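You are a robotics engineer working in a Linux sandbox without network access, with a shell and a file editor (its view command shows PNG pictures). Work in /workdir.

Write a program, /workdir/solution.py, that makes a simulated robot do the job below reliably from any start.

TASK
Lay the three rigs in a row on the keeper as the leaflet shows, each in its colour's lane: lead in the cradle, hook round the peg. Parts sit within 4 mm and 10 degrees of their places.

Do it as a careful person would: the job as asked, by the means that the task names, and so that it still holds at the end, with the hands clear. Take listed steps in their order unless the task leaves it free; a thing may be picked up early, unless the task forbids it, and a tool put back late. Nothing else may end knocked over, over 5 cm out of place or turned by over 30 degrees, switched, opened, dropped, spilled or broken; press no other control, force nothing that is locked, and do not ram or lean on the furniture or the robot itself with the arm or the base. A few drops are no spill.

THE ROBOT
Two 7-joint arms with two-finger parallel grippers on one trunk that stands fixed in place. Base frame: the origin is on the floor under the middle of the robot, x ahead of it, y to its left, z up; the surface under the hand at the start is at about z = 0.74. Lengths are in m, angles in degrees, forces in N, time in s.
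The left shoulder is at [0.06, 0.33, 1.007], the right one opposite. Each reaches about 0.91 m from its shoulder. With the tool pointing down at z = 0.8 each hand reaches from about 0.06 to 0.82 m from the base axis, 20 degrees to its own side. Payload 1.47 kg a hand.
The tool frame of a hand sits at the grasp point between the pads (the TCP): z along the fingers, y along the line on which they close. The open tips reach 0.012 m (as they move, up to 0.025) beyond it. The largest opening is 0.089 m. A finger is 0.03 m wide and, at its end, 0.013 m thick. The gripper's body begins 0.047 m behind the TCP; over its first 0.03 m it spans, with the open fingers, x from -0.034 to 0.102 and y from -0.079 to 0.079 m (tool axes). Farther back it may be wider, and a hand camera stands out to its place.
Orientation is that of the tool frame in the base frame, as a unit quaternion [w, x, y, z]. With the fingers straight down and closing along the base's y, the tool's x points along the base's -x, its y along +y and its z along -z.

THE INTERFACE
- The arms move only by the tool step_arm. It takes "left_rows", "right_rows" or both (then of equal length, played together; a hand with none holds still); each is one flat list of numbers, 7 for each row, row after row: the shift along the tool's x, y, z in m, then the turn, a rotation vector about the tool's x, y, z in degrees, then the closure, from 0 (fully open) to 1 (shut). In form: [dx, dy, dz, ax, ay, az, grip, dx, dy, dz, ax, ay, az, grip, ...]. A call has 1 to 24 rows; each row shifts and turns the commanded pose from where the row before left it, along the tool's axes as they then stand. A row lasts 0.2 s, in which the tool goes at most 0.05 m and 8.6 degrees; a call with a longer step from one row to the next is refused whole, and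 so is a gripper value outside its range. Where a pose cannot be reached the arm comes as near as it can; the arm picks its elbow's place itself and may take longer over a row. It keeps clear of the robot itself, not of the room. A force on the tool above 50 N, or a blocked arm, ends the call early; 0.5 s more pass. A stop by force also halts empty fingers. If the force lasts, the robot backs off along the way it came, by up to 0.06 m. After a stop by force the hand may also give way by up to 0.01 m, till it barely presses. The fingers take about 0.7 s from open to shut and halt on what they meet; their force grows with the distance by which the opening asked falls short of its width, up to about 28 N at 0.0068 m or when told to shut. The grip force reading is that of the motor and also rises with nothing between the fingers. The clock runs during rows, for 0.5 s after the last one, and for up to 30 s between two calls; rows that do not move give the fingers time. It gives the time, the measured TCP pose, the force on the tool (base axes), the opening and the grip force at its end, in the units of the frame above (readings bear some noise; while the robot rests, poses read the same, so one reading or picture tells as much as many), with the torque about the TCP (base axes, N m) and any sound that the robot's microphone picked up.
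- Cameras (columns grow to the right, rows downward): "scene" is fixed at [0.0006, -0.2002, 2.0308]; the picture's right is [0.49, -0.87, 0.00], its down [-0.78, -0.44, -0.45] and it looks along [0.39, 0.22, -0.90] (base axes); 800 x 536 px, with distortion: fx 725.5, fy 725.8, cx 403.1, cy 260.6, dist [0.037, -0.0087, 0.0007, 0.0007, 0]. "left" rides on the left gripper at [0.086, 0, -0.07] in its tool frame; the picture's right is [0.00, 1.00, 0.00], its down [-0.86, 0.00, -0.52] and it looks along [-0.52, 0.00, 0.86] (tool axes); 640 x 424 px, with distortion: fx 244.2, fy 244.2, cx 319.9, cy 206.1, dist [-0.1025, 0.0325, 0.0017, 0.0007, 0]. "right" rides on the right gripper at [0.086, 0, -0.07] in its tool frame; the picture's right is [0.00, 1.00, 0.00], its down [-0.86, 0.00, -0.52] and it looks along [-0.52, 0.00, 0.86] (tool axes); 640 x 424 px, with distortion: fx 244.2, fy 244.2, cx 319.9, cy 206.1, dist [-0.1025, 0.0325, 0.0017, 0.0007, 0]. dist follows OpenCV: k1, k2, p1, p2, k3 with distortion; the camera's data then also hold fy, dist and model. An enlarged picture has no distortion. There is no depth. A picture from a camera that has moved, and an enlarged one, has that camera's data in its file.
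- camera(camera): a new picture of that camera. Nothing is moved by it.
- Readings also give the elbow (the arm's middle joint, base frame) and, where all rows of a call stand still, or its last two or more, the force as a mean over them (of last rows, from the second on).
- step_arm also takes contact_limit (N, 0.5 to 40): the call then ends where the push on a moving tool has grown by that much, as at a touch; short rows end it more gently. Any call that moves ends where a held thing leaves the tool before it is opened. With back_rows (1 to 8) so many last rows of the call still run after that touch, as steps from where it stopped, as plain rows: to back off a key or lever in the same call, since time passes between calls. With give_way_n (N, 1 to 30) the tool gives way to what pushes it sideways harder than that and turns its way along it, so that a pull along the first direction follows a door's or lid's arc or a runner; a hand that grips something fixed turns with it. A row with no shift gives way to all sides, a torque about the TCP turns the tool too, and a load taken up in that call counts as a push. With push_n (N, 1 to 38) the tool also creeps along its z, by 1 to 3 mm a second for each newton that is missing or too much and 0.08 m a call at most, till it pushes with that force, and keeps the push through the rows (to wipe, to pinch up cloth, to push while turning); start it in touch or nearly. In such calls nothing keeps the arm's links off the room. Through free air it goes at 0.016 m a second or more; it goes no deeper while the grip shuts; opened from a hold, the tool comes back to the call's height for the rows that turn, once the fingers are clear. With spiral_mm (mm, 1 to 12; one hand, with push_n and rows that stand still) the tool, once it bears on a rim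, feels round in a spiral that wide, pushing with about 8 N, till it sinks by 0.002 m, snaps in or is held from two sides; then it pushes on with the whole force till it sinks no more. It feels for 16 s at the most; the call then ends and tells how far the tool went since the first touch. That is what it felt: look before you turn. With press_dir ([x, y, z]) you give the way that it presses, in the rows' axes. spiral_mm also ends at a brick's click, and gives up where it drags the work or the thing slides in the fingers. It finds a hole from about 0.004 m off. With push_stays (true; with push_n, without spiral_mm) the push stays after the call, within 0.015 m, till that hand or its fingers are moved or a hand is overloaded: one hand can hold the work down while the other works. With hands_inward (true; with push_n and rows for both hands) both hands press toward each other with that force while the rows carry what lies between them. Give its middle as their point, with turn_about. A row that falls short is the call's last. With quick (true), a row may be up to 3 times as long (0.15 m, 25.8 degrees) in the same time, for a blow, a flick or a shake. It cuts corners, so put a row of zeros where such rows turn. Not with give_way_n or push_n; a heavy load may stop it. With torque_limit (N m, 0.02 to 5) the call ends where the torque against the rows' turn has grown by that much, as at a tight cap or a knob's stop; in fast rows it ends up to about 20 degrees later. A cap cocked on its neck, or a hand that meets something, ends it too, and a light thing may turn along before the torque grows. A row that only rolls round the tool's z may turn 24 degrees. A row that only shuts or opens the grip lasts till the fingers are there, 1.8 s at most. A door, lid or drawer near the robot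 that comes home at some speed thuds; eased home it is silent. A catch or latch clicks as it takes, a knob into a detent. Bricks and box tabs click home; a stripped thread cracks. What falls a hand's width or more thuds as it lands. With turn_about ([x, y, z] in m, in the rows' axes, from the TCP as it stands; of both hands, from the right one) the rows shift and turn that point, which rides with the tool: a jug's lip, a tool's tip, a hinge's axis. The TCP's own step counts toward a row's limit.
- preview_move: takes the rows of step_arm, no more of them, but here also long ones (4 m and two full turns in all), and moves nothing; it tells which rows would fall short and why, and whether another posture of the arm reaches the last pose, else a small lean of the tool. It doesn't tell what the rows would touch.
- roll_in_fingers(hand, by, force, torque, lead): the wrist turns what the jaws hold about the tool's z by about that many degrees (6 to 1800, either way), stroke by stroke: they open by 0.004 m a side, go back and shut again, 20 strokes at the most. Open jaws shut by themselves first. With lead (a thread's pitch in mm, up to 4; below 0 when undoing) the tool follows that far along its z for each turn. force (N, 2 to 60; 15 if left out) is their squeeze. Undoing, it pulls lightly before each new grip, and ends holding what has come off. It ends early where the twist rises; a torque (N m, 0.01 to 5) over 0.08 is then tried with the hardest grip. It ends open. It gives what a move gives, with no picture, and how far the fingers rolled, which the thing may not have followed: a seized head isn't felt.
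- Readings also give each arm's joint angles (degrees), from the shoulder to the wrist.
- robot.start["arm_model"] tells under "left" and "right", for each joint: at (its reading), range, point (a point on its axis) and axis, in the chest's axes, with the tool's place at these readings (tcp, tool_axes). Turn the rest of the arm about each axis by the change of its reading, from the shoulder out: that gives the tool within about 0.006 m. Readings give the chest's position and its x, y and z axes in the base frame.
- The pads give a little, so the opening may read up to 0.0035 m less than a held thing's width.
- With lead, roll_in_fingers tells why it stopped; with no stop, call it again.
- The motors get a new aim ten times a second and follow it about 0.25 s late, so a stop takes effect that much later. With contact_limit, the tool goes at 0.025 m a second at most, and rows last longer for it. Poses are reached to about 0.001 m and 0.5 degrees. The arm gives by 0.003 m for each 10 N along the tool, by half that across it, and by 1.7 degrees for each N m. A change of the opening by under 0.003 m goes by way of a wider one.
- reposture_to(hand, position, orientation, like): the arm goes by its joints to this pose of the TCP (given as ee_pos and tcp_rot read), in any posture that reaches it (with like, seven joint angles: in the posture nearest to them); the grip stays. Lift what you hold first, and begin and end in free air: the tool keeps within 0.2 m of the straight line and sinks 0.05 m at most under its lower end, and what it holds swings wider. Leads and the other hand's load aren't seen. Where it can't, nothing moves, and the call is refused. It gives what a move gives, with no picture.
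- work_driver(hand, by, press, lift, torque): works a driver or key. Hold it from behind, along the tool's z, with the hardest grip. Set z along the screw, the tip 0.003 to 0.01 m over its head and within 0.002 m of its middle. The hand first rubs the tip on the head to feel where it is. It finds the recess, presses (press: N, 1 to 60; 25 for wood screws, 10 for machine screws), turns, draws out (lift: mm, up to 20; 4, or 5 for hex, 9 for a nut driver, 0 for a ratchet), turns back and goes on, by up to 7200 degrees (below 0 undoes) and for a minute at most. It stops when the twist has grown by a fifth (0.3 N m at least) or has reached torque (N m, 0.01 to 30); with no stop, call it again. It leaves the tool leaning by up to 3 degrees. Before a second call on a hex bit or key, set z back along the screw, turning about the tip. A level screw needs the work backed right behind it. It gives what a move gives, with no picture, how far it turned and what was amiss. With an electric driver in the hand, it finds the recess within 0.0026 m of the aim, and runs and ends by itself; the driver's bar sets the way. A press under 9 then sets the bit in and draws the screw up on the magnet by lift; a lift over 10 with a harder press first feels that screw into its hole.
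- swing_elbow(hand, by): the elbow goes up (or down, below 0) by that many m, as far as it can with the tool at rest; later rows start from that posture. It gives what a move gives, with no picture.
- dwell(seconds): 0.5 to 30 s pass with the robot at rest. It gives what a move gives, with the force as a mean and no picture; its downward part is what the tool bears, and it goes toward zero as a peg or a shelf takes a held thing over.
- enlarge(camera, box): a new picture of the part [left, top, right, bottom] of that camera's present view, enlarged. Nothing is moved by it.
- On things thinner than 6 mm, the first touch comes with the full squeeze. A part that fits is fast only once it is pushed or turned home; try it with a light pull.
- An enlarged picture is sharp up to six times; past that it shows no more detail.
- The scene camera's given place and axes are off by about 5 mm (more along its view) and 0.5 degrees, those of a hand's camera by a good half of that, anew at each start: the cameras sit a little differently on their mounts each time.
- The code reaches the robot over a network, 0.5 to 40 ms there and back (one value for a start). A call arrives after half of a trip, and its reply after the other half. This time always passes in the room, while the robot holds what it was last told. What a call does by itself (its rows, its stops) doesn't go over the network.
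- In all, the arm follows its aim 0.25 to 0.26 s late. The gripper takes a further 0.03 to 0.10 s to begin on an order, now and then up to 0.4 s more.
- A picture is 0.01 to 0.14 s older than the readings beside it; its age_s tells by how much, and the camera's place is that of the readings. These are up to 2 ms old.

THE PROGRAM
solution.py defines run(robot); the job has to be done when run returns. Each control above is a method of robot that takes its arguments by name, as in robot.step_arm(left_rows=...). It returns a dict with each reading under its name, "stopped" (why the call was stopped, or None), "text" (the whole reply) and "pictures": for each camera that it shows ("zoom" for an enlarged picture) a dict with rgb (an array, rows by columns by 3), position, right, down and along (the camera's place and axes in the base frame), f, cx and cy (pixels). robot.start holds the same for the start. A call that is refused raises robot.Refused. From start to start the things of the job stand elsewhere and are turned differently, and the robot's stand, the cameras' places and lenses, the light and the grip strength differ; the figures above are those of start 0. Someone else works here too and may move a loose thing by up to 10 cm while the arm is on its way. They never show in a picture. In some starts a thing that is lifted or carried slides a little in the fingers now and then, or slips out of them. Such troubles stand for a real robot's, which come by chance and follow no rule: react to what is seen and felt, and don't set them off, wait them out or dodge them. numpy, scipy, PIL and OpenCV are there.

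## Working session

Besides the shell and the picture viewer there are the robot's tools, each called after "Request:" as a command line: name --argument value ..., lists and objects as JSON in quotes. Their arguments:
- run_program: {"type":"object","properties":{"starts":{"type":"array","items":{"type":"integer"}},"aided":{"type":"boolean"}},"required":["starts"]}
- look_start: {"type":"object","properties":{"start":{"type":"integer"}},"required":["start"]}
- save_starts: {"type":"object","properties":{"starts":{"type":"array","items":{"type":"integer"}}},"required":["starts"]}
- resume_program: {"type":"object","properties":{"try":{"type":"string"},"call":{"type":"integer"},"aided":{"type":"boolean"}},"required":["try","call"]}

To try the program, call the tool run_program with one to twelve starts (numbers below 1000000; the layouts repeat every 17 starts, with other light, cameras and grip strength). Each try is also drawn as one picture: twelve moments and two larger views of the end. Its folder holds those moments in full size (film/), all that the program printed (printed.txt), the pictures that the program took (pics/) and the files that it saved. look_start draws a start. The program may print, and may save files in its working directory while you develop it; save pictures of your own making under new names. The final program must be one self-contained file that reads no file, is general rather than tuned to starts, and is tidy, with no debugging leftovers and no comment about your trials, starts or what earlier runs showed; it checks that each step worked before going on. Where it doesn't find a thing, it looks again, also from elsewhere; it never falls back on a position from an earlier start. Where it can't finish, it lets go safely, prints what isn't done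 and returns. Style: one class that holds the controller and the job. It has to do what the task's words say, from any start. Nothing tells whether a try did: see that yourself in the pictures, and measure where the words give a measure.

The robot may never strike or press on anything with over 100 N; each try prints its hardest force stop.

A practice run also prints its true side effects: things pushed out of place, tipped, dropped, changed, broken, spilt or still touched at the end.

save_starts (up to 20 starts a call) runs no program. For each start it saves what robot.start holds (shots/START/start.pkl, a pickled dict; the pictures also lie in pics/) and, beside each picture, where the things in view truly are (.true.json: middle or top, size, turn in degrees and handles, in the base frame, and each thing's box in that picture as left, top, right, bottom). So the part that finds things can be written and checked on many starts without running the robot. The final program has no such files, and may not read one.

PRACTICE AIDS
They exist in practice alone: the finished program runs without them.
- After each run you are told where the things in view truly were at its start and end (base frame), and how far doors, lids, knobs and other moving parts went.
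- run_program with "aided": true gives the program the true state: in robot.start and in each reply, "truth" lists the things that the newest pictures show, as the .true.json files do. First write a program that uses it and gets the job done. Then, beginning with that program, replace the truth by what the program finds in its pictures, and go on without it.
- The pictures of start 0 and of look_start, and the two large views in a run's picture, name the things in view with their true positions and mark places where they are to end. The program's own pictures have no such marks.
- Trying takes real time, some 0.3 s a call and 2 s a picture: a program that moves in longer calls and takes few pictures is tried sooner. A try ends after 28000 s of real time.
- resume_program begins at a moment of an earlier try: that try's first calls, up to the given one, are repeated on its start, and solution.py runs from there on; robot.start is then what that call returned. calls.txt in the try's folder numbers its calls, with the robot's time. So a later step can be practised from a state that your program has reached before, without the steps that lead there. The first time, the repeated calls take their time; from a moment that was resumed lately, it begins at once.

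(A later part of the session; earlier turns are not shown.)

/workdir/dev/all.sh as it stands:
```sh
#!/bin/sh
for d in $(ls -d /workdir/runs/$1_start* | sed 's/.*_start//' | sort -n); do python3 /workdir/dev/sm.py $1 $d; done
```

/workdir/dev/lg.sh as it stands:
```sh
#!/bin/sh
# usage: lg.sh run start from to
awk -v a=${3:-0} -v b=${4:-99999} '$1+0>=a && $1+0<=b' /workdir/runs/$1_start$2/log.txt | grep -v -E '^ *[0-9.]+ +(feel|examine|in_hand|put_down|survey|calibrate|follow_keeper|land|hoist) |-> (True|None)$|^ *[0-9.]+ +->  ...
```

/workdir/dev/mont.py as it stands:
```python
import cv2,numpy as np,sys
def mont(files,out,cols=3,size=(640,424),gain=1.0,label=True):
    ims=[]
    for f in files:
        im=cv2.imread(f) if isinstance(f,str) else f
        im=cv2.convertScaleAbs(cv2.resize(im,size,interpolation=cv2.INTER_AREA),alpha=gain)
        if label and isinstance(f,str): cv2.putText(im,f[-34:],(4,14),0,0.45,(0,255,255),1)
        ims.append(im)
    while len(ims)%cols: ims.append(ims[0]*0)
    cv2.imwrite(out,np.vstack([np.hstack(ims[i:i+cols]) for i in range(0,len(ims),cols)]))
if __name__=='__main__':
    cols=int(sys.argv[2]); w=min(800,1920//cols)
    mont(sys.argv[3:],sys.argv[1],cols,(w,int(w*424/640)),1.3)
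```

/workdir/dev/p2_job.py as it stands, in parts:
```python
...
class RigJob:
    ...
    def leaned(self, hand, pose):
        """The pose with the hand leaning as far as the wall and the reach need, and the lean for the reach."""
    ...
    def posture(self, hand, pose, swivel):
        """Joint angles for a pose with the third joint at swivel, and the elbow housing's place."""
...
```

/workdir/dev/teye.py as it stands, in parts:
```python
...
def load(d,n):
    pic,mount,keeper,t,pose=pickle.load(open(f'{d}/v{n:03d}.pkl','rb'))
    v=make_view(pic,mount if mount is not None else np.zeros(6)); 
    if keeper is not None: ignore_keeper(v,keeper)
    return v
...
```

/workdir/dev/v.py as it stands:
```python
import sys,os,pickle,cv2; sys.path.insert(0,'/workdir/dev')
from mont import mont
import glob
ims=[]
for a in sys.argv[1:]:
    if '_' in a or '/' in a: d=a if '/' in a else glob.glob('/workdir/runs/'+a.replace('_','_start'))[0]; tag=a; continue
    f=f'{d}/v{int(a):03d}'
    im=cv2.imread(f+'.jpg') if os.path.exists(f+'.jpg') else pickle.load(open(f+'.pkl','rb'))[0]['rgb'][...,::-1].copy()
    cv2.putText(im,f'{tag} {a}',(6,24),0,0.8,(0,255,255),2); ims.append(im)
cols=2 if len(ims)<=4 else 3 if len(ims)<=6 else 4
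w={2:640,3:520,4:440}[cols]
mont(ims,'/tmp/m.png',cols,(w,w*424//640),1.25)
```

```bash
cd /workdir; cat > /tmp/bulge.py <<'EOF'
import sys,pickle,numpy as np,types
from scipy.spatial.transform import Rotation as R
src=open('/workdir/dev/p1_vision.py').read()+open('/workdir/dev/p2_job.py').read()
G={}; exec(src,G)
st=pickle.load(open('/workdir/shots/6/start.pkl','rb'))
job=G['RigJob'](types.SimpleNamespace(start=st)); job.wall=-0.49; job.leaflet=1
m=job.model['right']; pts=np.array(m['point'])+job.chest; ax=G['unit'](np.array(m['axis']))
def fk(q,marks,n=7):
    T=R.from_rotvec(ax*(q-np.array(m['at']))[:,None],degrees=True).as_matrix()
    for j in reversed(range(n)): marks=pts[j]+(marks-pts[j])@T[j].T
    return marks
tcp=job.chest+m['tcp']; z=np.array(m['tool_axes'])[2]
def leg(a,sa,b,sb):
    a,b=(job.leaned('right',np.array(p,float))[0] for p in (a,b))
    qa,qb=job.posture('right',a,sa)[0],job.posture('right',b,sb)[0]
    Q=np.linspace(qa,qb,11); P=np.array([fk(q,tcp+0.025*z) for q in Q]); E=np.array([fk(q,pts[3]-0.1*ax[3],3) for q in Q])
    W=np.array([fk(q,tcp-0.247*z) for q in Q])
    d=P-np.linspace(P[0],P[-1],11)
    print(a[:3].round(2),sa,b[:3].round(2),sb,'bulge',(d[5]*1000).round(),'cr',((-0.38-E[:,1])*1000).round()[::2],'wrist',(W[:,1].min()+0.49).round(3),qa.round(),qb.round())
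leg([0.27,-0.2,0.82,90,0,0],15,[0.27,-0.2,0.82,90,0,0],30)
leg([0.27,-0.2,0.82,90,0,0],6,[0.27,-0.2,0.82,90,0,0],30)
leg([0.27,-0.2,0.88,90,0,0],30,[0.3,-0.33,0.88,90,0,0],15)
leg([0.27,-0.2,0.88,90,0,0],30,[0.3,-0.33,0.88,90,0,0],-15)
leg([0.35,-0.26,0.88,90,0,0],30,[0.48,-0.36,0.88,90,0,0],-15)
leg([0.28,-0.28,0.93,90,0,0],15,[0.28,-0.18,0.99,90,-7,0],30)
leg([0.28,-0.18,0.99,90,-7,0],30,[0.28,-0.07,1.05,90,-10,0],30)
leg([0.28,-0.07,1.05,90,-10,0],30,[0.29,0.06,1.12,90,-15,0],0)
leg([0.28,-0.18,0.99,90,-7,0],30,[0.29,0.06,1.12,90,-15,0],0)
EOF
python3 /tmp/bulge.py
```

```text
[ 0.27 -0.2   0.82] 15 [ 0.27 -0.2   0.82] 30 bulge [0. 0. 1.] cr [66. 58. 50. 41. 32. 22.] wrist 0.29 [ 19. -37.  15. 170.  12.  47. -67.] [  6. -40.  30. 169.  25.  49. -77.]
[ 0.27 -0.2   0.82] 6 [ 0.27 -0.2   0.82] 30 bulge [0. 0. 3.] cr [88. 77. 65. 52. 38. 22.] wrist 0.29 [ 27. -36.   6. 170.   5.  46. -62.] [  6. -40.  30. 169.  25.  49. -77.]
[ 0.27 -0.2   0.88] 30 [ 0.3  -0.33  0.88] 15 bulge [9. 1. 2.] cr [ 13.   8.   4.  -1.  -6. -12.] wrist 0.16 [  1. -50.  30. 162.  25.  65. -80.] [ -15.  -47.   15.  164.   12.   62. -101.]
[ 0.27 -0.2   0.88] 30 [ 0.3  -0.33  0.88] -15 bulge [ 7.  0. 14.] cr [ 13.  35.  56.  75.  93. 108.] wrist 0.16 [  1. -50.  30. 162.  25.  65. -80.] [ 15. -47. -15. 164. -12.  62. -79.]
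[ 0.35 -0.26  0.88] 30 [ 0.48 -0.36  0.88] -15 bulge [ 2. 28. 21.] cr [-18.  10.  32.  47.  56.  58.] wrist 0.13 [-17. -35.  30. 155.  20.  58. -93.] [ 11.  -5. -15. 133.  -2.  52. -93.]
[ 0.28 -0.28  0.93] 15 [ 0.28 -0.18  0.99] 30 bulge [ 2. -5.  4.] cr [ 14.   2. -10. -23. -35. -48.] wrist 0.21 [ -6. -54.  15. 159.  13.  75. -90.] [-17. -56.  30. 146.  32.  87. -91.]
[ 0.28 -0.18  0.99] 30 [ 0.28 -0.07  1.05] 30 bulge [ 4. -2.  1.] cr [-48. -32. -18.  -6.   4.  12.] wrist 0.277 [-17. -56.  30. 146.  32.  87. -91.] [  1. -41.  30. 130.  28.  83. -68.]
[ 0.28 -0.07  1.05] 30 [0.29 0.06 1.12] 0 bulge [-3. -8. 21.] cr [12. 39. 53. 56. 48. 29.] wrist 0.373 [  1. -41.  30. 130.  28.  83. -68.] [ 55. -15.   0. 108.   9.  75. -37.]
[ 0.28 -0.18  0.99] 30 [0.29 0.06 1.12] 0 bulge [  4. -12.  30.] cr [-48.  13.  53.  69.  60.  29.] wrist 0.277 [-17. -56.  30. 146.  32.  87. -91.] [ 55. -15.   0. 108.   9.  75. -37.]
```

Request:
run_program --starts '[112,113,114,115,116,117,119,123,125,126,127,140]' --aided true

```text
start 112: the program ran to its end; ended at 1107 s after 794 calls; force stops 1, the hardest at 50 N; side effects: none; picture: runs/035_start112/film.png
truly, at the start (base frame, m): red beaded hook middle [0.416, 0.01, 0.745], turned -45.0 degrees; red lead weight middle [0.616, -0.017, 0.757], turned -86.0 degrees; yellow beaded hook middle [0.348, 0.192, 0.745], turned 121.0 degrees; yellow lead weight middle [0.39, 0.063, 0.748], turned 22.0 degrees; blue beaded hook middle [0.656, 0.256, 0.75], turned 121.0 degrees; blue lead weight middle [0.486, 0.271, 0.748], turned -139.0 degrees; yellow rig braid middle [0.333, 0.136, 0.733]; blue rig braid middle [0.562, 0.299, 0.742]; rig keeper middle [0.51, -0.28, 0.753], turned -90.0 degrees;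 rig parts board middle [0.56, 0.083, 0.747], turned -82.0 degrees; red rig braid middle [0.522, -0.026, 0.75]
truly, at the end (base frame, m): red beaded hook middle [0.457, -0.164, 0.759], turned -90.0 degrees; red lead weight middle [0.448, -0.396, 0.76], turned -90.0 degrees; yellow beaded hook middle [0.513, -0.164, 0.759], turned -90.0 degrees; yellow lead weight middle [0.504, -0.398, 0.76], turned -90.0 degrees; blue beaded hook middle [0.567, -0.164, 0.759], turned -89.0 degrees; blue lead weight middle [0.558, -0.396, 0.76], turned -93.0 degrees
t 1106.8 pics 131 {'red': ['hook', 'lead'], 'yellow': ['hook', 'lead'], 'blue': ['hook', 'lead']}

start 113: the program ran to its end; ended at 817 s after 580 calls; force stops 0; side effects: none; picture: runs/035_start113/film.png
truly, at the start (base frame, m): red beaded hook middle [0.567, 0.1, 0.753], turned -155.0 degrees; red lead weight middle [0.479, -0.115, 0.757], turned -43.0 degrees; yellow beaded hook middle [0.25, 0.07, 0.75], turned 86.0 degrees; yellow lead weight middle [0.287, -0.073, 0.757], turned 174.0 degrees; blue beaded hook middle [0.289, 0.038, 0.754], turned 140.0 degrees; blue lead weight middle [0.352, 0.016, 0.757], turned 92.0 degrees; blue rig braid middle [0.327, 0.046, 0.75]; rig parts board middle [0.401, 0.018, 0.747], turned -88.0 degrees; rig keeper middle [0.36, -0.33, 0.753], turned -90.0 degrees; yellow rig braid middle [0.298, 0.017, 0.75]; red rig braid middle [0.497, -0.004, 0.751]; rig leaflet middle [0.716, -0.256, 0.873], turned -93.0 degrees
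truly, at the end (base frame, m): red beaded hook middle [0.307, -0.214, 0.759], turned -89.0 degrees; red lead weight middle [0.299, -0.447, 0.76], turned -90.0 degrees; yellow beaded hook middle [0.362, -0.214, 0.759], turned -91.0 degrees; yellow lead weight middle [0.354, -0.447, 0.76], turned -90.0 degrees; blue beaded hook middle [0.418, -0.215, 0.759], turned -90.0 degrees; blue lead weight middle [0.408, -0.447, 0.76], turned -89.0 degrees
t 817.4 pics 99 {'red': ['hook', 'lead'], 'yellow': ['hook', 'lead'], 'blue': ['hook', 'lead']}

start 114: the program ran to its end; ended at 799 s after 582 calls; force stops 0; side effects: none; picture: runs/035_start114/film.png
truly, at the start (base frame, m): red beaded hook middle [0.562, -0.046, 0.75], turned -146.0 degrees; red lead weight middle [0.418, -0.006, 0.757], turned -41.0 degrees; yellow beaded hook middle [0.377, 0.189, 0.754], turned 96.0 degrees; yellow lead weight middle [0.422, 0.04, 0.757], turned -164.0 degrees; blue beaded hook middle [0.36, 0.167, 0.754], turned -72.0 degrees; blue lead weight middle [0.355, 0.038, 0.757], turned 14.0 degrees; yellow rig braid middle [0.401, 0.132, 0.75]; rig parts board middle [0.425, 0.117, 0.747], turned -93.0 degrees; rig keeper middle [0.41, -0.28, 0.753], turned -90.0 degrees; red rig braid middle [0.486, 0.005, 0.75]; blue rig braid middle [0.342, 0.082, 0.754]; rig leaflet middle [0.773, -0.124, 0.873], turned -80.0 degrees
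truly, at the end (base frame, m): red beaded hook middle [0.357, -0.164, 0.759], turned -90.0 degrees; red lead weight middle [0.348, -0.396, 0.76], turned -90.0 degrees; yellow beaded hook middle [0.412, -0.164, 0.759], turned -90.0 degrees; yellow lead weight middle [0.403, -0.396, 0.76], turned -89.0 degrees; blue beaded hook middle [0.468, -0.164, 0.759], turned -90.0 degrees; blue lead weight middle [0.458, -0.397, 0.76], turned -90.0 degrees
t 798.9 pics 93 {'red': ['hook', 'lead'], 'yellow': ['hook', 'lead'], 'blue': ['hook', 'lead']}

start 115: the program ran to its end; ended at 853 s after 599 calls; force stops 1, the hardest at 50 N; side effects: none; picture: runs/035_start115/film.png
truly, at the start (base frame, m): red beaded hook middle [0.61, 0.207, 0.756], turned -67.0 degrees; red lead weight middle [0.6, 0.086, 0.758], turned -127.0 degrees; yellow beaded hook middle [0.496, 0.135, 0.756], turned 17.0 degrees; yellow lead weight middle [0.415, -0.034, 0.757], turned 159.0 degrees; blue beaded hook middle [0.461, 0.17, 0.754], turned -57.0 degrees; blue lead weight middle [0.499, 0.068, 0.757], turned 8.0 degrees; rig keeper middle [0.51, -0.28, 0.753], turned -90.0 degrees; blue rig braid middle [0.506, 0.09, 0.751]; yellow rig braid middle [0.48, 0.048, 0.751]; rig parts board middle [0.509, 0.092, 0.747], turned -88.0 degrees; red rig braid middle [0.609, 0.104, 0.75]
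truly, at the end (base frame, m): red beaded hook middle [0.458, -0.165, 0.759], turned -89.0 degrees; red lead weight middle [0.447, -0.397, 0.76], turned -90.0 degrees; yellow beaded hook middle [0.513, -0.164, 0.759], turned -90.0 degrees; yellow lead weight middle [0.503, -0.397, 0.76], turned -92.0 degrees; blue beaded hook middle [0.567, -0.164, 0.759], turned -90.0 degrees; blue lead weight middle [0.558, -0.397, 0.76], turned -92.0 degrees
t 853.0 pics 99 {'red': ['hook', 'lead'], 'yellow': ['hook', 'lead'], 'blue': ['hook', 'lead']}

start 116: the program ran to its end; ended at 815 s after 601 calls; force stops 0; side effects: none; picture: runs/035_start116/film.png
truly, at the start (base frame, m): red beaded hook middle [0.77, -0.038, 0.745], turned -97.0 degrees; red lead weight middle [0.706, -0.073, 0.757], turned 99.0 degrees; yellow beaded hook middle [0.546, 0.086, 0.754], turned 20.0 degrees; yellow lead weight middle [0.462, -0.081, 0.757], turned -85.0 degrees; blue beaded hook middle [0.502, 0.235, 0.745], turned -58.0 degrees; blue lead weight middle [0.399, 0.141, 0.748], turned -107.0 degrees; blue rig braid middle [0.459, 0.175, 0.744]; yellow rig braid middle [0.511, 0.026, 0.753]; rig keeper middle [0.56, -0.33, 0.753], turned -90.0 degrees; rig parts board middle [0.576, 0.021, 0.747], turned -89.0 degrees; red rig braid middle [0.707, -0.055, 0.748]
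truly, at the end (base frame, m): red beaded hook middle [0.508, -0.214, 0.759], turned -90.0 degrees; red lead weight middle [0.498, -0.448, 0.76], turned -89.0 degrees; yellow beaded hook middle [0.562, -0.214, 0.759], turned -90.0 degrees; yellow lead weight middle [0.552, -0.447, 0.76], turned -90.0 degrees; blue beaded hook middle [0.617, -0.214, 0.759], turned -90.0 degrees; blue lead weight middle [0.608, -0.446, 0.76], turned -90.0 degrees
t 814.8 pics 101 {'red': ['hook', 'lead'], 'yellow': ['hook', 'lead'], 'blue': ['hook', 'lead']}

start 117: the program ran to its end; ended at 1579 s after 1316 calls; force stops 0; side effects: none; picture: runs/035_start117/film.png
truly, at the start (base frame, m): red beaded hook middle [0.676, 0.145, 0.745], turned -180.0 degrees; red lead weight middle [0.65, 0.019, 0.757], turned -20.0 degrees; yellow beaded hook middle [0.31, 0.218, 0.745], turned 73.0 degrees; yellow lead weight middle [0.345, 0.064, 0.749], turned -163.0 degrees; blue beaded hook middle [0.426, 0.276, 0.75], turned -58.0 degrees; blue lead weight middle [0.342, 0.144, 0.748], turned 92.0 degrees; blue rig braid middle [0.416, 0.162, 0.75]; red rig braid middle [0.601, 0.088, 0.75]; yellow rig braid middle [0.347, 0.149, 0.741]; rig parts board middle [0.505, 0.115, 0.747], turned -85.0 degrees; rig keeper middle [0.46, -0.28, 0.753], turned -90.0 degrees; rig leaflet middle [0.798, -0.19, 0.873], turned -91.0 degrees
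truly, at the end (base frame, m): red beaded hook middle [0.271, 0.587, 0.571], turned -171.0 degrees; red lead weight middle [0.343, 0.571, 0.748], turned -102.0 degrees; yellow beaded hook middle [0.462, -0.164, 0.759], turned -89.0 degrees; yellow lead weight middle [0.454, -0.397, 0.76], turned -89.0 degrees; blue beaded hook middle [0.517, -0.164, 0.759], turned -90.0 degrees; blue lead weight middle [0.509, -0.396, 0.76], turned -90.0 degrees; red rig braid middle [0.291, 0.589, 0.697]
Not done: the red lead is not in its place.
Not done: the red hook is not in its place.
t 1579.0 pics 306 {'red': [], 'yellow': ['hook', 'lead'], 'blue': ['hook', 'lead']}

start 119: the program ran to its end; ended at 725 s after 516 calls; force stops 0; side effects: none; picture: runs/035_start119/film.png
truly, at the start (base frame, m): red beaded hook middle [0.518, 0.141, 0.754], turned 152.0 degrees; red lead weight middle [0.601, 0.083, 0.757], turned 146.0 degrees; yellow beaded hook middle [0.383, 0.306, 0.745], turned 51.0 degrees; yellow lead weight middle [0.532, 0.302, 0.748], turned 0.0 degrees; blue beaded hook middle [0.408, 0.132, 0.754], turned 141.0 degrees; blue lead weight middle [0.456, 0.036, 0.757], turned 64.0 degrees; yellow rig braid middle [0.472, 0.315, 0.741]; blue rig braid middle [0.45, 0.097, 0.75]; red rig braid middle [0.557, 0.108, 0.75]; rig parts board middle [0.52, 0.075, 0.747], turned -90.0 degrees; rig keeper middle [0.51, -0.28, 0.753], turned -90.0 degrees
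truly, at the end (base frame, m): red beaded hook middle [0.458, -0.164, 0.759], turned -90.0 degrees; red lead weight middle [0.448, -0.398, 0.76], turned -89.0 degrees; yellow beaded hook middle [0.513, -0.164, 0.759], turned -90.0 degrees; yellow lead weight middle [0.504, -0.397, 0.76], turned -90.0 degrees; blue beaded hook middle [0.568, -0.164, 0.759], turned -89.0 degrees; blue lead weight middle [0.559, -0.397, 0.76], turned -90.0 degrees
t 725.5 pics 86 {'red': ['hook', 'lead'], 'yellow': ['hook', 'lead'], 'blue': ['hook', 'lead']}

start 123: the program ran to its end; ended at 903 s after 676 calls; force stops 0; side effects: none; picture: runs/035_start123/film.png
truly, at the start (base frame, m): red beaded hook middle [0.52, 0.117, 0.749], turned -33.0 degrees; red lead weight middle [0.555, -0.035, 0.748], turned 16.0 degrees; yellow beaded hook middle [0.214, 0.14, 0.749], turned 173.0 degrees; yellow lead weight middle [0.349, 0.251, 0.748], turned -8.0 degrees; blue beaded hook middle [0.303, 0.165, 0.754], turned -96.0 degrees; blue lead weight middle [0.354, 0.071, 0.758], turned -131.0 degrees; blue rig braid middle [0.351, 0.099, 0.75]; rig parts board middle [0.37, 0.075, 0.747], turned -90.0 degrees; red rig braid middle [0.505, 0.031, 0.749]; rig keeper middle [0.36, -0.28, 0.753], turned -90.0 degrees; yellow rig braid middle [0.255, 0.203, 0.747]; rig leaflet middle [0.735, -0.094, 0.873], turned -95.0 degrees
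truly, at the end (base frame, m): red beaded hook middle [0.307, -0.165, 0.759], turned -90.0 degrees; red lead weight middle [0.298, -0.397, 0.76], turned -92.0 degrees; yellow beaded hook middle [0.362, -0.164, 0.759], turned -88.0 degrees; yellow lead weight middle [0.353, -0.397, 0.76], turned -91.0 degrees; blue beaded hook middle [0.417, -0.164, 0.759], turned -90.0 degrees; blue lead weight middle [0.409, -0.397, 0.76], turned -90.0 degrees
t 903.0 pics 106 {'red': ['hook', 'lead'], 'yellow': ['hook', 'lead'], 'blue': ['hook', 'lead']}

start 125: the program ran to its end; ended at 880 s after 647 calls; force stops 0; side effects: none; picture: runs/035_start125/film.png
truly, at the start (base frame, m): red beaded hook middle [0.601, 0.011, 0.745], turned 129.0 degrees; red lead weight middle [0.559, 0.135, 0.748], turned 29.0 degrees; yellow beaded hook middle [0.269, 0.207, 0.756], turned -86.0 degrees; yellow lead weight middle [0.285, 0.093, 0.758], turned 11.0 degrees; blue beaded hook middle [0.385, 0.104, 0.754], turned 151.0 degrees; blue lead weight middle [0.306, 0.041, 0.757], turned -64.0 degrees; rig parts board middle [0.357, 0.096, 0.747], turned -93.0 degrees; blue rig braid middle [0.36, 0.078, 0.75]; rig keeper middle [0.36, -0.28, 0.753], turned -90.0 degrees; yellow rig braid middle [0.273, 0.109, 0.75]; red rig braid middle [0.566, 0.074, 0.741]; rig leaflet middle [0.747, -0.112, 0.873], turned -95.0 degrees
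truly, at the end (base frame, m): red beaded hook middle [0.307, -0.164, 0.759], turned -89.0 degrees; red lead weight middle [0.299, -0.397, 0.76], turned -90.0 degrees; yellow beaded hook middle [0.363, -0.164, 0.759], turned -90.0 degrees; yellow lead weight middle [0.353, -0.397, 0.76], turned -93.0 degrees; blue beaded hook middle [0.418, -0.165, 0.759], turned -89.0 degrees; blue lead weight middle [0.408, -0.397, 0.76], turned -91.0 degrees
t 880.3 pics 102 {'red': ['hook', 'lead'], 'yellow': ['hook', 'lead'], 'blue': ['hook', 'lead']}

start 126: the program ran to its end; ended at 667 s after 481 calls; force stops 0; side effects: none; picture: runs/035_start126/film.png
truly, at the start (base frame, m): red beaded hook middle [0.541, 0.171, 0.754], turned -140.0 degrees; red lead weight middle [0.596, 0.085, 0.757], turned -20.0 degrees; yellow beaded hook middle [0.342, 0.203, 0.745], turned 134.0 degrees; yellow lead weight middle [0.439, 0.095, 0.757], turned -145.0 degrees; blue beaded hook middle [0.464, 0.178, 0.754], turned -36.0 degrees; blue lead weight middle [0.46, 0.04, 0.757], turned -151.0 degrees; rig keeper middle [0.51, -0.28, 0.753], turned -90.0 degrees; yellow rig braid middle [0.385, 0.159, 0.745]; blue rig braid middle [0.51, 0.097, 0.75]; red rig braid middle [0.558, 0.11, 0.75]; rig parts board middle [0.539, 0.097, 0.747], turned -91.0 degrees
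truly, at the end (base frame, m): red beaded hook middle [0.458, -0.164, 0.759], turned -90.0 degrees; red lead weight middle [0.448, -0.397, 0.76], turned -93.0 degrees; yellow beaded hook middle [0.513, -0.165, 0.759], turned -90.0 degrees; yellow lead weight middle [0.503, -0.397, 0.76], turned -90.0 degrees; blue beaded hook middle [0.568, -0.165, 0.759], turned -90.0 degrees; blue lead weight middle [0.558, -0.397, 0.76], turned -90.0 degrees
t 667.2 pics 82 {'red': ['hook', 'lead'], 'yellow': ['hook', 'lead'], 'blue': ['hook', 'lead']}

start 127: the program ran to its end; ended at 742 s after 518 calls; force stops 0; side effects: none; picture: runs/035_start127/film.png
truly, at the start (base frame, m): red beaded hook middle [0.467, 0.138, 0.754], turned 157.0 degrees; red lead weight middle [0.547, 0.086, 0.757], turned -61.0 degrees; yellow beaded hook middle [0.632, 0.215, 0.745], turned 125.0 degrees; yellow lead weight middle [0.479, 0.2, 0.757], turned -168.0 degrees; blue beaded hook middle [0.385, 0.203, 0.754], turned 77.0 degrees; blue lead weight middle [0.449, 0.069, 0.757], turned 4.0 degrees; rig parts board middle [0.47, 0.101, 0.747], turned -83.0 degrees; red rig braid middle [0.501, 0.111, 0.75]; blue rig braid middle [0.424, 0.15, 0.75]; yellow rig braid middle [0.565, 0.216, 0.748]; rig keeper middle [0.46, -0.28, 0.753], turned -90.0 degrees; rig leaflet middle [0.842, -0.146, 0.873], turned -96.0 degrees
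truly, at the end (base frame, m): red beaded hook middle [0.407, -0.165, 0.759], turned -89.0 degrees; red lead weight middle [0.398, -0.398, 0.76], turned -90.0 degrees; yellow beaded hook middle [0.463, -0.164, 0.759], turned -90.0 degrees; yellow lead weight middle [0.453, -0.398, 0.76], turned -90.0 degrees; blue beaded hook middle [0.518, -0.164, 0.759], turned -89.0 degrees; blue lead weight middle [0.507, -0.398, 0.76], turned -90.0 degrees
t 742.1 pics 84 {'red': ['hook', 'lead'], 'yellow': ['hook', 'lead'], 'blue': ['hook', 'lead']}

start 140: the program ran to its end; ended at 730 s after 554 calls; force stops 0; side effects: none; picture: runs/035_start140/film.png
truly, at the start (base frame, m): red beaded hook middle [0.52, 0.117, 0.749], turned -33.0 degrees; red lead weight middle [0.555, -0.035, 0.748], turned 16.0 degrees; yellow beaded hook middle [0.214, 0.14, 0.749], turned 173.0 degrees; yellow lead weight middle [0.349, 0.251, 0.748], turned -8.0 degrees; blue beaded hook middle [0.303, 0.165, 0.754], turned -94.0 degrees; blue lead weight middle [0.354, 0.071, 0.758], turned -131.0 degrees; rig keeper middle [0.36, -0.28, 0.753], turned -90.0 degrees; blue rig braid middle [0.352, 0.099, 0.751]; rig parts board middle [0.37, 0.075, 0.747], turned -90.0 degrees; red rig braid middle [0.505, 0.031, 0.749]; yellow rig braid middle [0.255, 0.203, 0.747]; rig leaflet middle [0.735, -0.094, 0.873], turned -95.0 degrees
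truly, at the end (base frame, m): red beaded hook middle [0.307, -0.165, 0.759], turned -92.0 degrees; red lead weight middle [0.298, -0.398, 0.76], turned -90.0 degrees; yellow beaded hook middle [0.363, -0.164, 0.759], turned -90.0 degrees; yellow lead weight middle [0.353, -0.397, 0.76], turned -90.0 degrees; blue beaded hook middle [0.417, -0.164, 0.759], turned -89.0 degrees; blue lead weight middle [0.408, -0.396, 0.76], turned -90.0 degrees
t 729.6 pics 89 {'red': ['hook', 'lead'], 'yellow': ['hook', 'lead'], 'blue': ['hook', 'lead']}
```

```bash
cd /workdir; dev/all.sh 035; for r in 035; do echo $r $(cat runs/${r}_start*/log.txt | grep -o "cr 0\.[0-9]*" | awk '$2>=0.06{b[int($2*200)/200]++}END{for(k in b)print k":"b[k]}' | sort); done;  grep -H "cr 0\.0[789]" runs/035_start*/log.txt | cut -c6-200 | head
```

```text
112: cal-right |25 survey:r |38 fetch:rh drag MISS(v11) |65 fetch:rh drag MISS(v13) |84 fetch:rh drag MISS(v17) |115 fetch:rh |171 lead:r BAD(v33)[90 t16] |261 nudge:rl BAD(v42)[90 t12] |315 nudge:rl ok[90 t0] |334 hook:r roll_over |356 hook:r roll_over |377 hook:r ok[90 t0] ok[90 t0] |432 survey:y |449 fetch:yh |513 lead:y BAD(v75)[90 t51] |592 nudge:yl ok[90 t60] |609 hook:y ok[90 t0] ok[90 t60] |668 survey:b |684 fetch:bh cal-left drag MISS(v92) |727 fetch:bh drag MISS(v94) |752 fetch:bh aside LEFT |804 fetch:bh |877 lead:b ok[90 t120] |922 hook:b roll_over |945 hook:b roll_over |965 hook:b ok[92 t0] |1010 nudge:bh ok[91 t0] ok[87 t120] ok[90 t0] ok[90 t0] ok[90 t60] ok[90 t0] ok[87 t120] ok[91 t0] END 1100
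113: cal-right |28 survey:r |44 fetch:rh |108 lead:r ok[90 t0] |160 hook:r SIDE(v21) |197 hook:r ok[91 t0] |235 nudge:rh ok[91 t0] ok[90 t0] |259 survey:y ON:33hook draw_back |286 fetch:bh aside |338 survey:y |347 fetch:yh |413 lead:y BAD(v55)[90 t141] |487 nudge:yl ok[90 t120] |504 hook:y ok[89 t0] |553 nudge:yh ok[89 t0] ok[90 t120] |577 survey:b |591 fetch:bh |654 lead:b ok[91 t180] |698 hook:b ok[90 t0] ok[91 t180] ok[90 t0] ok[91 t0] ok[90 t120] ok[89 t0] ok[91 t180] ok[90 t0] END 811
114: cal-right |26 survey:r |38 fetch:rh |101 lead:r ok[90 t0] |149 hook:r ok[90 t0] ok[90 t0] |202 survey:y ON:29hook draw_back shift |245 fetch:bh SIDE(v33) shift |276 fetch:bh aside |324 survey:y |332 fetch:yh |399 lead:y ok[91 t120] |447 hook:y ok[90 t0] |495 nudge:yh ok[90 t0] ok[91 t120] |523 survey:b |550 fetch:bh |607 lead:b ok[90 t120] |655 hook:b ok[90 t0] |705 nudge:bh ok[90 t0] ok[90 t120] ok[90 t0] ok[90 t0] ok[91 t120] ok[90 t0] ok[90 t120] ok[90 t0] END 792
115: cal-right |32 survey:r |45 fetch:rh cal-left aside LEFT |117 fetch:rh |184 lead:r BAD(v29)[89 t69] |270 nudge:rl ok[90 t60] |288 hook:r ok[91 t1] ok[90 t60] |342 survey:y |359 fetch:yh SHORT13 |421 lead:y ok[88 t60] |469 hook:y ok[90 t0] |520 nudge:yh ok[90 t0] ok[88 t60] |544 survey:b |560 fetch:bh |631 lead:b ok[90 t180] |679 hook:b roll_over |701 hook:b roll_over |723 hook:b ok[90 t0] |765 nudge:bh ok[90 t0] ok[88 t180] ok[90 t60] ok[91 t0] ok[88 t60] ok[90 t0] ok[88 t180] ok[90 t0] END 847
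116: cal-right |28 survey:r |41 fetch:rh |98 lead:r ok[91 t180] |142 hook:r |182 hook:r ok[90 t0] ok[91 t180] |234 survey:y |249 fetch:yh FOUL(v33) |306 lead:y EXAM-NONE(v36) |322 survey:y |332 fetch:yh |384 lead:y shift SLIP |414 survey:y |424 lead:y drag MISS(v53) |459 lead:y ok[90 t120] |506 hook:y ok[90 t0] |553 nudge:yh ok[90 t0] ok[90 t120] |578 survey:b |594 fetch:bh |650 lead:b ok[90 t0] |692 hook:b ok[90 t0] ok[90 t0] ok[91 t180] ok[90 t0] ok[90 t120] ok[90 t0] ok[90 t0] ok[90 t0] END 806
117: cal-right |25 survey:r |38 fetch:rh cal-left aside LEFT |115 fetch:rh EXAM-NONE(v15) |131 survey:r ONLY(lead) |152 fetch:rl EXAM-NONE(v15) tease |168 survey:r ONLY() |205 survey:r ONLY() |240 survey:r ONLY() |277 survey:y |289 fetch:yh |358 lead:y ok[91 t120] |410 hook:y ok[91 t0] |457 nudge:yh ok[91 t0] ok[91 t120] |481 survey:b ONLY(lead) |523 survey:b ONLY(lead) |542 fetch:bl EXAM-NONE(v95) |560 survey:b ONLY(lead) |599 fetch:bl MISS(v110) |636 survey:b ONLY(lead) |655 fetch:bl EXAM-NONE(v119) tease shift |704 survey:b |714 fetch:bh drag MISS(v125) |740 fetch:bl drag MISS(v127) |766 fetch:bl |818 lead:b ok[92 t120] |863 hook:b roll_over |888 hook:b ok[90 t0] |933 nudge:bh ok[90 t0] ok[90 t120] BAD(v148)[90 t120] BAD(v165)[9 t90] ok[91 t120] ok[91 t0] ok[90 t120] ok[90 t0] |1075 survey:r ONLY() |1110 survey:r ONLY() |1144 survey:r ONLY() |1177 survey:r ONLY() BAD(v174)[90 t0] BAD(v231)[9 t90] ok[91 t120] ok[91 t0] ok[90 t120] ok[90 t0] |1323 survey:r ONLY() |1357 survey:r ONLY() |1391 survey:r ONLY() |1426 survey:r ONLY() BAD(v240)[90 t0] BAD(v297)[9 t90] ok[91 t120] ok[91 t0] ok[90 t120] ok[90 t0] END 1572
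119: cal-right |29 survey:r |42 fetch:rh |104 lead:r ok[91 t120] |155 hook:r ok[91 t0] |197 nudge:rh ok[90 t0] ok[91 t120] |224 survey:y |240 fetch:yh |305 lead:y ok[90 t60] |353 hook:y |389 hook:y roll_over SHORT15 |411 hook:y ok[90 t0] |459 nudge:yh ok[90 t0] ok[90 t60] |483 survey:b |500 fetch:bh |561 lead:b ok[90 t180] |604 hook:b ok[91 t0] ok[90 t180] ok[91 t120] ok[90 t0] ok[90 t60] ok[90 t0] ok[90 t180] ok[91 t0] END 719
123: cal-right |25 survey:r |38 fetch:rh SIDE(v11) shift |68 fetch:rh |128 lead:r ok[88 t60] |183 hook:r ok[89 t0] |228 nudge:rh ok[90 t0] ok[88 t60] |253 survey:y |267 fetch:yh |337 lead:y SLIP shift |376 survey:y |386 lead:y SLIP shift |434 survey:y |445 lead:y ok[89 t120] |506 hook:y ok[92 t0] |553 nudge:yh ok[92 t0] ok[89 t120] |577 survey:b |592 fetch:bh |650 lead:b shift SLIP |682 survey:b |691 lead:b ok[90 t120] |741 nudge:bl ok[90 t120] |756 hook:b ok[89 t0] |804 nudge:bh ok[90 t0] ok[90 t120] ok[88 t60] ok[90 t0] ok[89 t120] ok[92 t0] ok[90 t120] ok[90 t0] END 895
125: cal-right |26 survey:r |39 fetch:rh |101 lead:r ok[90 t128] |156 nudge:rl ok[90 t120] |170 hook:r abandon |190 hook:r ok[91 t0] |236 nudge:rh ok[91 t0] ok[90 t120] |265 survey:y |282 fetch:yh |343 lead:y SLIP shift |380 survey:y |389 lead:y ok[88 t120] |441 hook:y ok[90 t0] |486 nudge:yh ok[90 t0] ok[87 t120] |512 survey:b |528 fetch:bh |596 lead:b SLIP shift |637 survey:b |648 lead:b SIDE(v76) shift |697 lead:b ok[89 t60] |750 hook:b ok[91 t0] ok[89 t60] ok[90 t120] ok[91 t0] ok[87 t120] ok[90 t0] ok[89 t60] ok[91 t0] END 874
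126: cal-right |28 survey:r |42 fetch:rh |102 lead:r ok[87 t180] |151 hook:r ok[90 t0] ok[87 t180] |204 survey:y |222 fetch:yh |288 lead:y ok[91 t60] |331 hook:y ok[90 t1] |378 nudge:yh ok[90 t0] ok[90 t60] |402 survey:b |417 fetch:bh |475 lead:b ok[91 t60] |519 hook:b ok[90 t0] |566 nudge:bh ok[90 t0] ok[90 t60] ok[87 t180] ok[90 t0] ok[90 t60] ok[90 t0] ok[90 t60] ok[90 t0] END 658
127: cal-right |28 survey:r |41 fetch:rh |105 lead:r ok[90 t0] |153 hook:r ok[91 t0] ok[90 t0] |211 survey:y |227 fetch:yh cal-left aside LEFT |298 fetch:yh |363 lead:y ok[90 t60] |411 hook:y ok[90 t0] |459 nudge:yh ok[90 t0] ok[90 t60] |484 survey:b |500 fetch:bh |565 lead:b ok[90 t60] |610 hook:b ok[91 t0] ok[90 t60] ok[90 t0] ok[91 t0] ok[90 t60] ok[90 t0] ok[90 t60] ok[91 t0] END 736
140: cal-right |25 survey:r |51 fetch:rh SIDE(v14) shift |81 fetch:rh |140 lead:r ok[90 t60] |191 hook:r ok[88 t0] ok[90 t60] |241 survey:y |255 fetch:yh |325 lead:y ok[90 t120] |381 hook:y ok[89 t0] |428 nudge:yh ok[90 t0] ok[90 t120] |454 survey:b |468 fetch:bh |525 lead:b ok[90 t60] |573 hook:b SLIP abandon |598 hook:b SLIP abandon |616 hook:b ok[91 t0] ok[90 t60] ok[90 t60] ok[88 t0] ok[90 t120] ok[90 t0] ok[90 t60] ok[91 t0] END 722
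035 0.065:9 0.06:32 0.075:2 0.07:6
035_start123/log.txt: 317.2    follow right None [0.4439 -0.3152 0.9260 90.2 0.2 0.0] off [0.  0.5 0.6] F [0.5, 1.4, -0.4] w 0.0134 J3 -16.3 cr 0.076
035_start125/log.txt: 634.1     follow right None [0.5026 -0.3397 0.7642 99.7 -0.8 -0.1] off [-1.4 -0.1  0.1] F [-0.3, -0.1, -0.2] w 0.0 J3 15.8 cr 0.076
035_start125/log.txt: 689.8     follow right None [0.5048 -0.3408 0.7683 100.1 -12.6 0.2] off [ 0.7 -0.4 -0.4] F [0.3, 0.2, -1.1] w 0.0163 J3 2.8 cr 0.071
035_start125/log.txt: 692.5     follow right the force on the tool  [0.5031 -0.3406 0.7490 100.1 -12.4 0.2] off [-1.  -0.2 12.3] F [0.0, 1.0, 0.4] w 0.0163 J3 3.2 cr 0.073
035_start125/log.txt: 693.6     follow right None [0.5036 -0.3404 0.7498 100.0 -12.0 0.0] off [ 0.5  0.2 -0.1] F [0.6, 0.0, -1.0] w 0.0163 J3 3.1 cr 0.072
035_start125/log.txt: 697.0     follow right None [0.5057 -0.3496 0.7946 100.0 -11.8 0.2] off [ 0.2  0.1 -0.2] F [0.7, 0.1, -0.3] w 0.0243 J3 2.1 cr 0.070
035_start140/log.txt: 304.7    follow right None [0.4444 -0.3142 0.9255 90.0 0.2 -0.1] off [ 0.1 -0.1 -0.6] F [-0.3, 0.6, 0.1] w 0.0137 J3 -14.6 cr 0.073
035_start140/log.txt: 337.8    follow right None [0.5102 -0.3970 0.8077 150.1 0.0 0.0] off [-0.7 -0.2 -0.1] F [-0.3, -0.2, -0.2] w 0.089 J3 7.3 cr 0.070
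```

```bash
cd /workdir; W=200 dev/lg.sh 035 117 30 200
```

```text
35 -> {'hook': '[.6611 .1548 .7498 178.0 -17.2 91.2]', 'lead': '[.6504 .0199 .7586 163.6 11.6 8.1]'}
38 ON 9 []
38 ON 9 []
38 fetch red hook
53 keeper 11 [.4525 -.2801 .7514 -0.0 0.0 0.0] [-2.7 -5.3 2.3] [-0.53 -0.24 0.17] 0.12 [0.46, -0.28, .753]
65 fit [12, 13] red hook [.6637 .1536 .7458 181.8 -8.2 86.2] m0.17 w0.40 TRUE [.6638 .1541 .745 ] 0 t9
65 fit [12, 13] red hook [.6636 .1536 .7459 0.6 7.2 6.4] m0.16 w0.97 TRUE [.6638 .1541 .745 ] 0 t9
65 pick left red hook [.6636 .1536 .7459 0.6 7.2 6.4] .005
70 follow left touch [.6645 .1537 .7435 -179.7 -3.8 -7.1] off [ 1.2 -0.5 2.6] F [0.8, 0.2, 0.0] w .0224 J3 -1.4 cr .000
72 -> [.0011 .0000 .0023 180.0 3.4 -0.7] None
72 layout free left hook way -45 [.398 .184 .748] [.5325 .0499 .7554 -45.0 0.0 0.0]
110 follow left touch [.5325 .0490 .7539 128.4 3.5 -14.7] off [-1.2 -0.5 10. ] F [-0.8, -0.1, 1.1] w .0139 J3 -28.7 cr .000
114 fetch red hook
131 fit [14, 15] red hook [.5337 .0521 .7573 -58.9 -11.7 29.9] minf w0.09 TRUE [.3233 .5685 1.016 ] -126 t97
131 fit [14, 15] red hook [.5288 .0477 .7547 276.8 1.1 16.9] minf w0.30 TRUE [.3233 .5685 1.016 ] -126 t97
131 fit [15] red hook [.5298 .0486 .7566 276.5 -0.7 16.5] minf w0.35 TRUE [.3233 .5685 1.016 ] -126 t97
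131 -> False
151 -> {'lead': '[.4208 .1616 .7564 -45.0 0.0 0.0]'}
151 fetch red lead
160 tease right red [.4208 .1616 .7564 -45.0 0.0 0.0]
168 -> False
170 fol None [.4223 .1035 1.1003 90.1 -14.9 0.2] off [1.3 0. 3. ] F [-0.4, 0.0, 0.2] w .0887 J3 5.7 cr .000
171 fol None [.3923 .0923 1.0944 90.2 -14.9 0.2] off [-0.2 0.9 -2.9] F [0.5, -0.6, 0.7] w .0887 J3 6.5 cr .000
174 fol None [.5104 .0900 1.0993 90.0 -15.1 -0.2] off [-2.1 -1.4 1.9] F [-0.1, 0.5, -0.5] w .0887 J3 -1.9 cr .000
```

```bash
cd /workdir; ls runs/035_start117/film runs/035_start117/pics | head -30; sed -n 55,90p runs/035_start117/calls.txt | tr '\n' ';'; python3 - <<'EOF'
import pickle,numpy as np
for n in (13,14,15,16,17,18,20,24,30,40,60,100):
    p=pickle.load(open(f'/workdir/runs/035_start117/v{n:03d}.pkl','rb'))
    print(n,[(t['name'],t['centre'],t.get('yaw'),t.get('tilt')) for t in p[3] if t['name'].startswith('red')])
EOF
python3 dev/v.py 035_117 12 13 14 16 17 18
```

```text
runs/035_start117/film:
00_0s.png
01_50s.png
02_105s.png
03_156s.png
04_240s.png
05_375s.png
06_573s.png
07_744s.png
08_919s.png
09_1079s.png
10_1329s.png
11_1579s.png

runs/035_start117/pics:
000_left.json
000_left.png
000_right.json
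000_right.png
000_scene.json
000_scene.png
006_zoom.json
006_zoom.png
009_zoom.json
009_zoom.png
013_zoom.json
013_zoom.png
018_zoom.json
018_zoom.png
022_zoom.json
55 77.8 s step_arm;56 84.6 s reposture_to;57 89.3 s step_arm;58 92.8 s step_arm;59 95.8 s step_arm;60 99.1 s step_arm;61 102.4 s step_arm;62 105.3 s step_arm;63 107.4 s step_arm;64 110.4 s step_arm;65 111.5 s step_arm;66 112.4 s step_arm;67 113.1 s step_arm;68 114.7 s step_arm;69 116.2 s step_arm;70 120.9 s reposture_to;71 122.4 s reposture_to;72 124.4 s reposture_to;73 125.7 s reposture_to;74 126.8 s reposture_to;75 128.1 s step_arm;76 129.0 s step_arm;77 129.0 s enlarge;78 130.4 s step_arm;79 131.3 s step_arm;80 131.3 s enlarge;81 133.7 s step_arm;82 137.2 s reposture_to;83 138.1 s step_arm;84 138.1 s enlarge;85 139.8 s step_arm;86 140.7 s step_arm;87 140.7 s enlarge;88 142.2 s reposture_to;89 143.1 s step_arm;90 143.1 s enlarge;13 [('red beaded hook', [0.676, 0.145, 0.745], -180.0, 9), ('red lead weight', [0.65, 0.019, 0.757], -20.0, 0), ('red rig braid', [0.601, 0.088, 0.75], None, None)]
14 [('red beaded hook', [0.321, 0.57, 1.015], 6.0, 90), ('red lead weight', [0.304, 0.596, 0.862], 118.0, 93), ('red rig braid', [0.311, 0.582, 0.985], None, None)]
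15 [('red beaded hook', [0.317, 0.558, 1.016], 54.0, 97), ('red lead weight', [0.328, 0.557, 0.862], -53.0, 88), ('red rig braid', [0.321, 0.566, 0.984], None, None)]
16 [('red beaded hook', [0.318, 0.564, 1.015], 14.0, 94), ('red lead weight', [0.317, 0.58, 0.861], 86.0, 92), ('red rig braid', [0.316, 0.575, 0.984], None, None)]
17 [('red beaded hook', [0.317, 0.562, 1.015], 13.0, 94), ('red lead weight', [0.323, 0.574, 0.861], 8.0, 91), ('red rig braid', [0.319, 0.573, 0.984], None, None)]
18 [('red beaded hook', [0.318, 0.562, 1.015], 32.0, 95), ('red lead weight', [0.312, 0.573, 0.861], -168.0, 89), ('red rig braid', [0.314, 0.573, 0.984], None, None)]
20 [('red beaded hook', [0.317, 0.562, 1.015], 22.0, 95), ('red lead weight', [0.313, 0.574, 0.861], 172.0, 90), ('red rig braid', [0.315, 0.573, 0.984], None, None)]
24 [('red beaded hook', [0.317, 0.562, 1.015], 23.0, 95), ('red lead weight', [0.316, 0.573, 0.861], 167.0, 90), ('red rig braid', [0.316, 0.573, 0.984], None, None)]
30 [('red beaded hook', [0.317, 0.562, 1.015], 23.0, 95), ('red lead weight', [0.316, 0.573, 0.861], 34.0, 90), ('red rig braid', [0.316, 0.573, 0.984], None, None)]
40 [('red beaded hook', [0.317, 0.563, 1.015], 23.0, 95), ('red lead weight', [0.316, 0.574, 0.861], -98.0, 90), ('red rig braid', [0.316, 0.573, 0.984], None, None)]
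60 [('red beaded hook', [0.318, 0.563, 1.015], 22.0, 95), ('red lead weight', [0.316, 0.574, 0.861], 99.0, 90), ('red rig braid', [0.316, 0.573, 0.984], None, None)]
100 [('red beaded hook', [0.271, 0.587, 0.571], -171.0, 90), ('red lead weight', [0.343, 0.571, 0.748], -102.0, 60), ('red rig braid', [0.291, 0.589, 0.697], None, None)]
```

View /tmp/m.png

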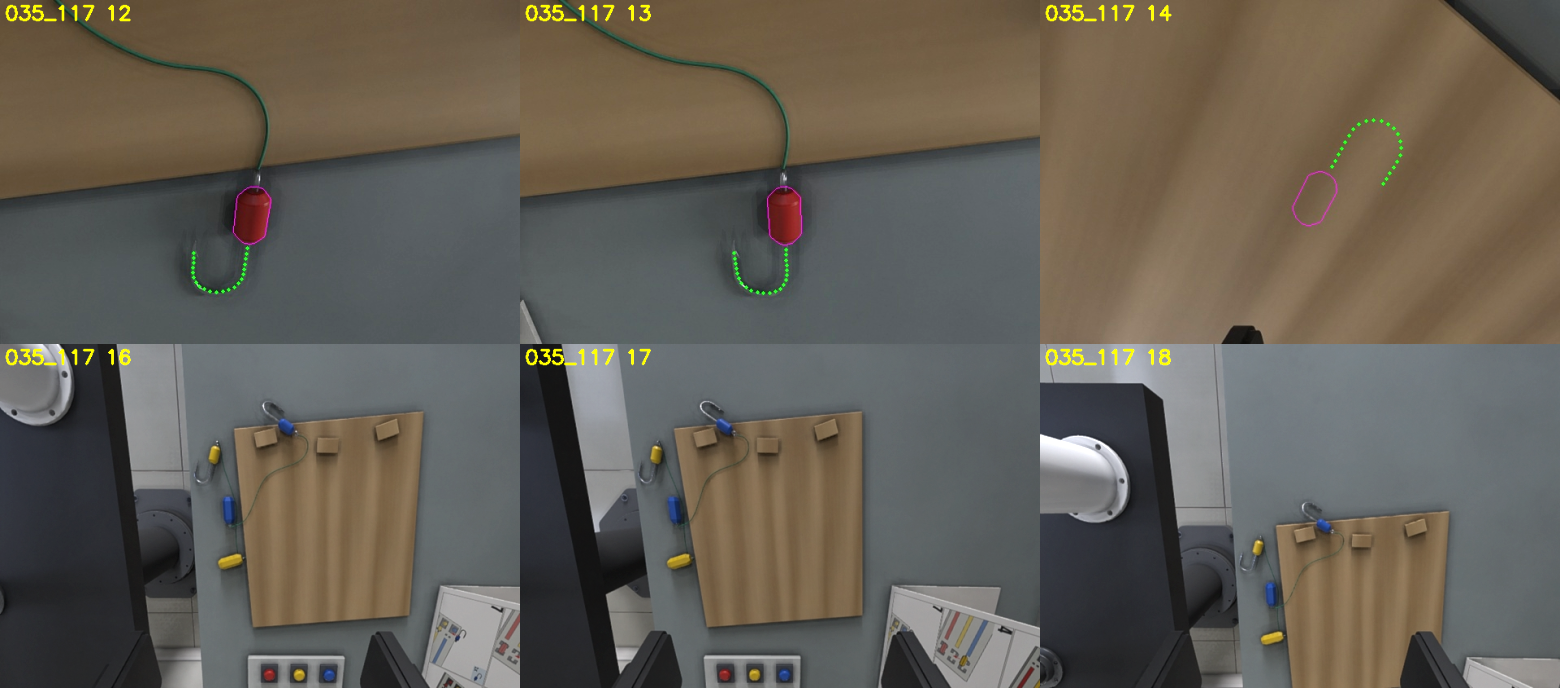

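```bash
cd /workdir; python3 - <<'EOF'
import cv2,numpy as np
ims=[cv2.imread(f'runs/035_start117/film/{n}.png') for n in ('02_105s','03_156s','04_240s','06_573s')]
print(ims[0].shape)
cv2.imwrite('/tmp/m.png',np.vstack([np.hstack(ims[:2]),np.hstack(ims[2:])]))
EOF
grep -n "480\.\|52[0-9]\.[0-9] " runs/035_start117/log.txt | head -3; W=170 dev/lg.sh 035 117 480 560
```

```text
(400, 640, 3)
124: 480.8    fit [75, 76] yellow lead [0.4530 -0.3989 0.7609 90.6 -0.2 2.3] m0.20 w1.00 TRUE [ 0.454 -0.397  0.76 ] 91 t120
125: 480.8    -> True
126: 480.8   -> True
480 fit [75, 76] yellow lead [.4530 -.3989 .7609 90.6 -0.2 2.3] m0.20 w1.00 TRUE [ .454 -.397 0.76 ] 91 t120
522 -> {'lead': '[.3519 .1124 .7859 84.4 -9.0 13.4]'}
541 -> {'lead': '[.3519 .1124 .7859 84.4 -9.0 13.4]'}
541 fetch blue lead
548 fit [93, 94] blue lead [.3434 .1306 .7785 260.8 -19.8 6.7] minf w1.00 TRUE [.351 .127 .748] -76 t120
548 fit [94] blue lead [.3479 .1348 .7967 82.3 28.6 7.1] m0.38 w1.00 TRUE [.351 .127 .748] -76 t120
548 fit [93] blue lead [.3363 .1366 .7976 255.2 -27.9 10.9] m0.40 w1.00 TRUE [.351 .127 .748] -76 t120
560 fit [95, 96] blue lead [.3393 .1114 .7800 261.4 16.7 8.5] m1.00 w1.00 TRUE [.351 .127 .748] -76 t120
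560 fit [96] blue lead [.3416 .1073 .7973 82.1 1.1 -1.7] m0.40 w1.00 TRUE [.351 .127 .748] -76 t120
560 fit [95] blue lead [.3300 .1090 .7992 81.2 1.8 -11.1] m0.55 w1.00 TRUE [.351 .127 .748] -76 t120
560 -> False
```

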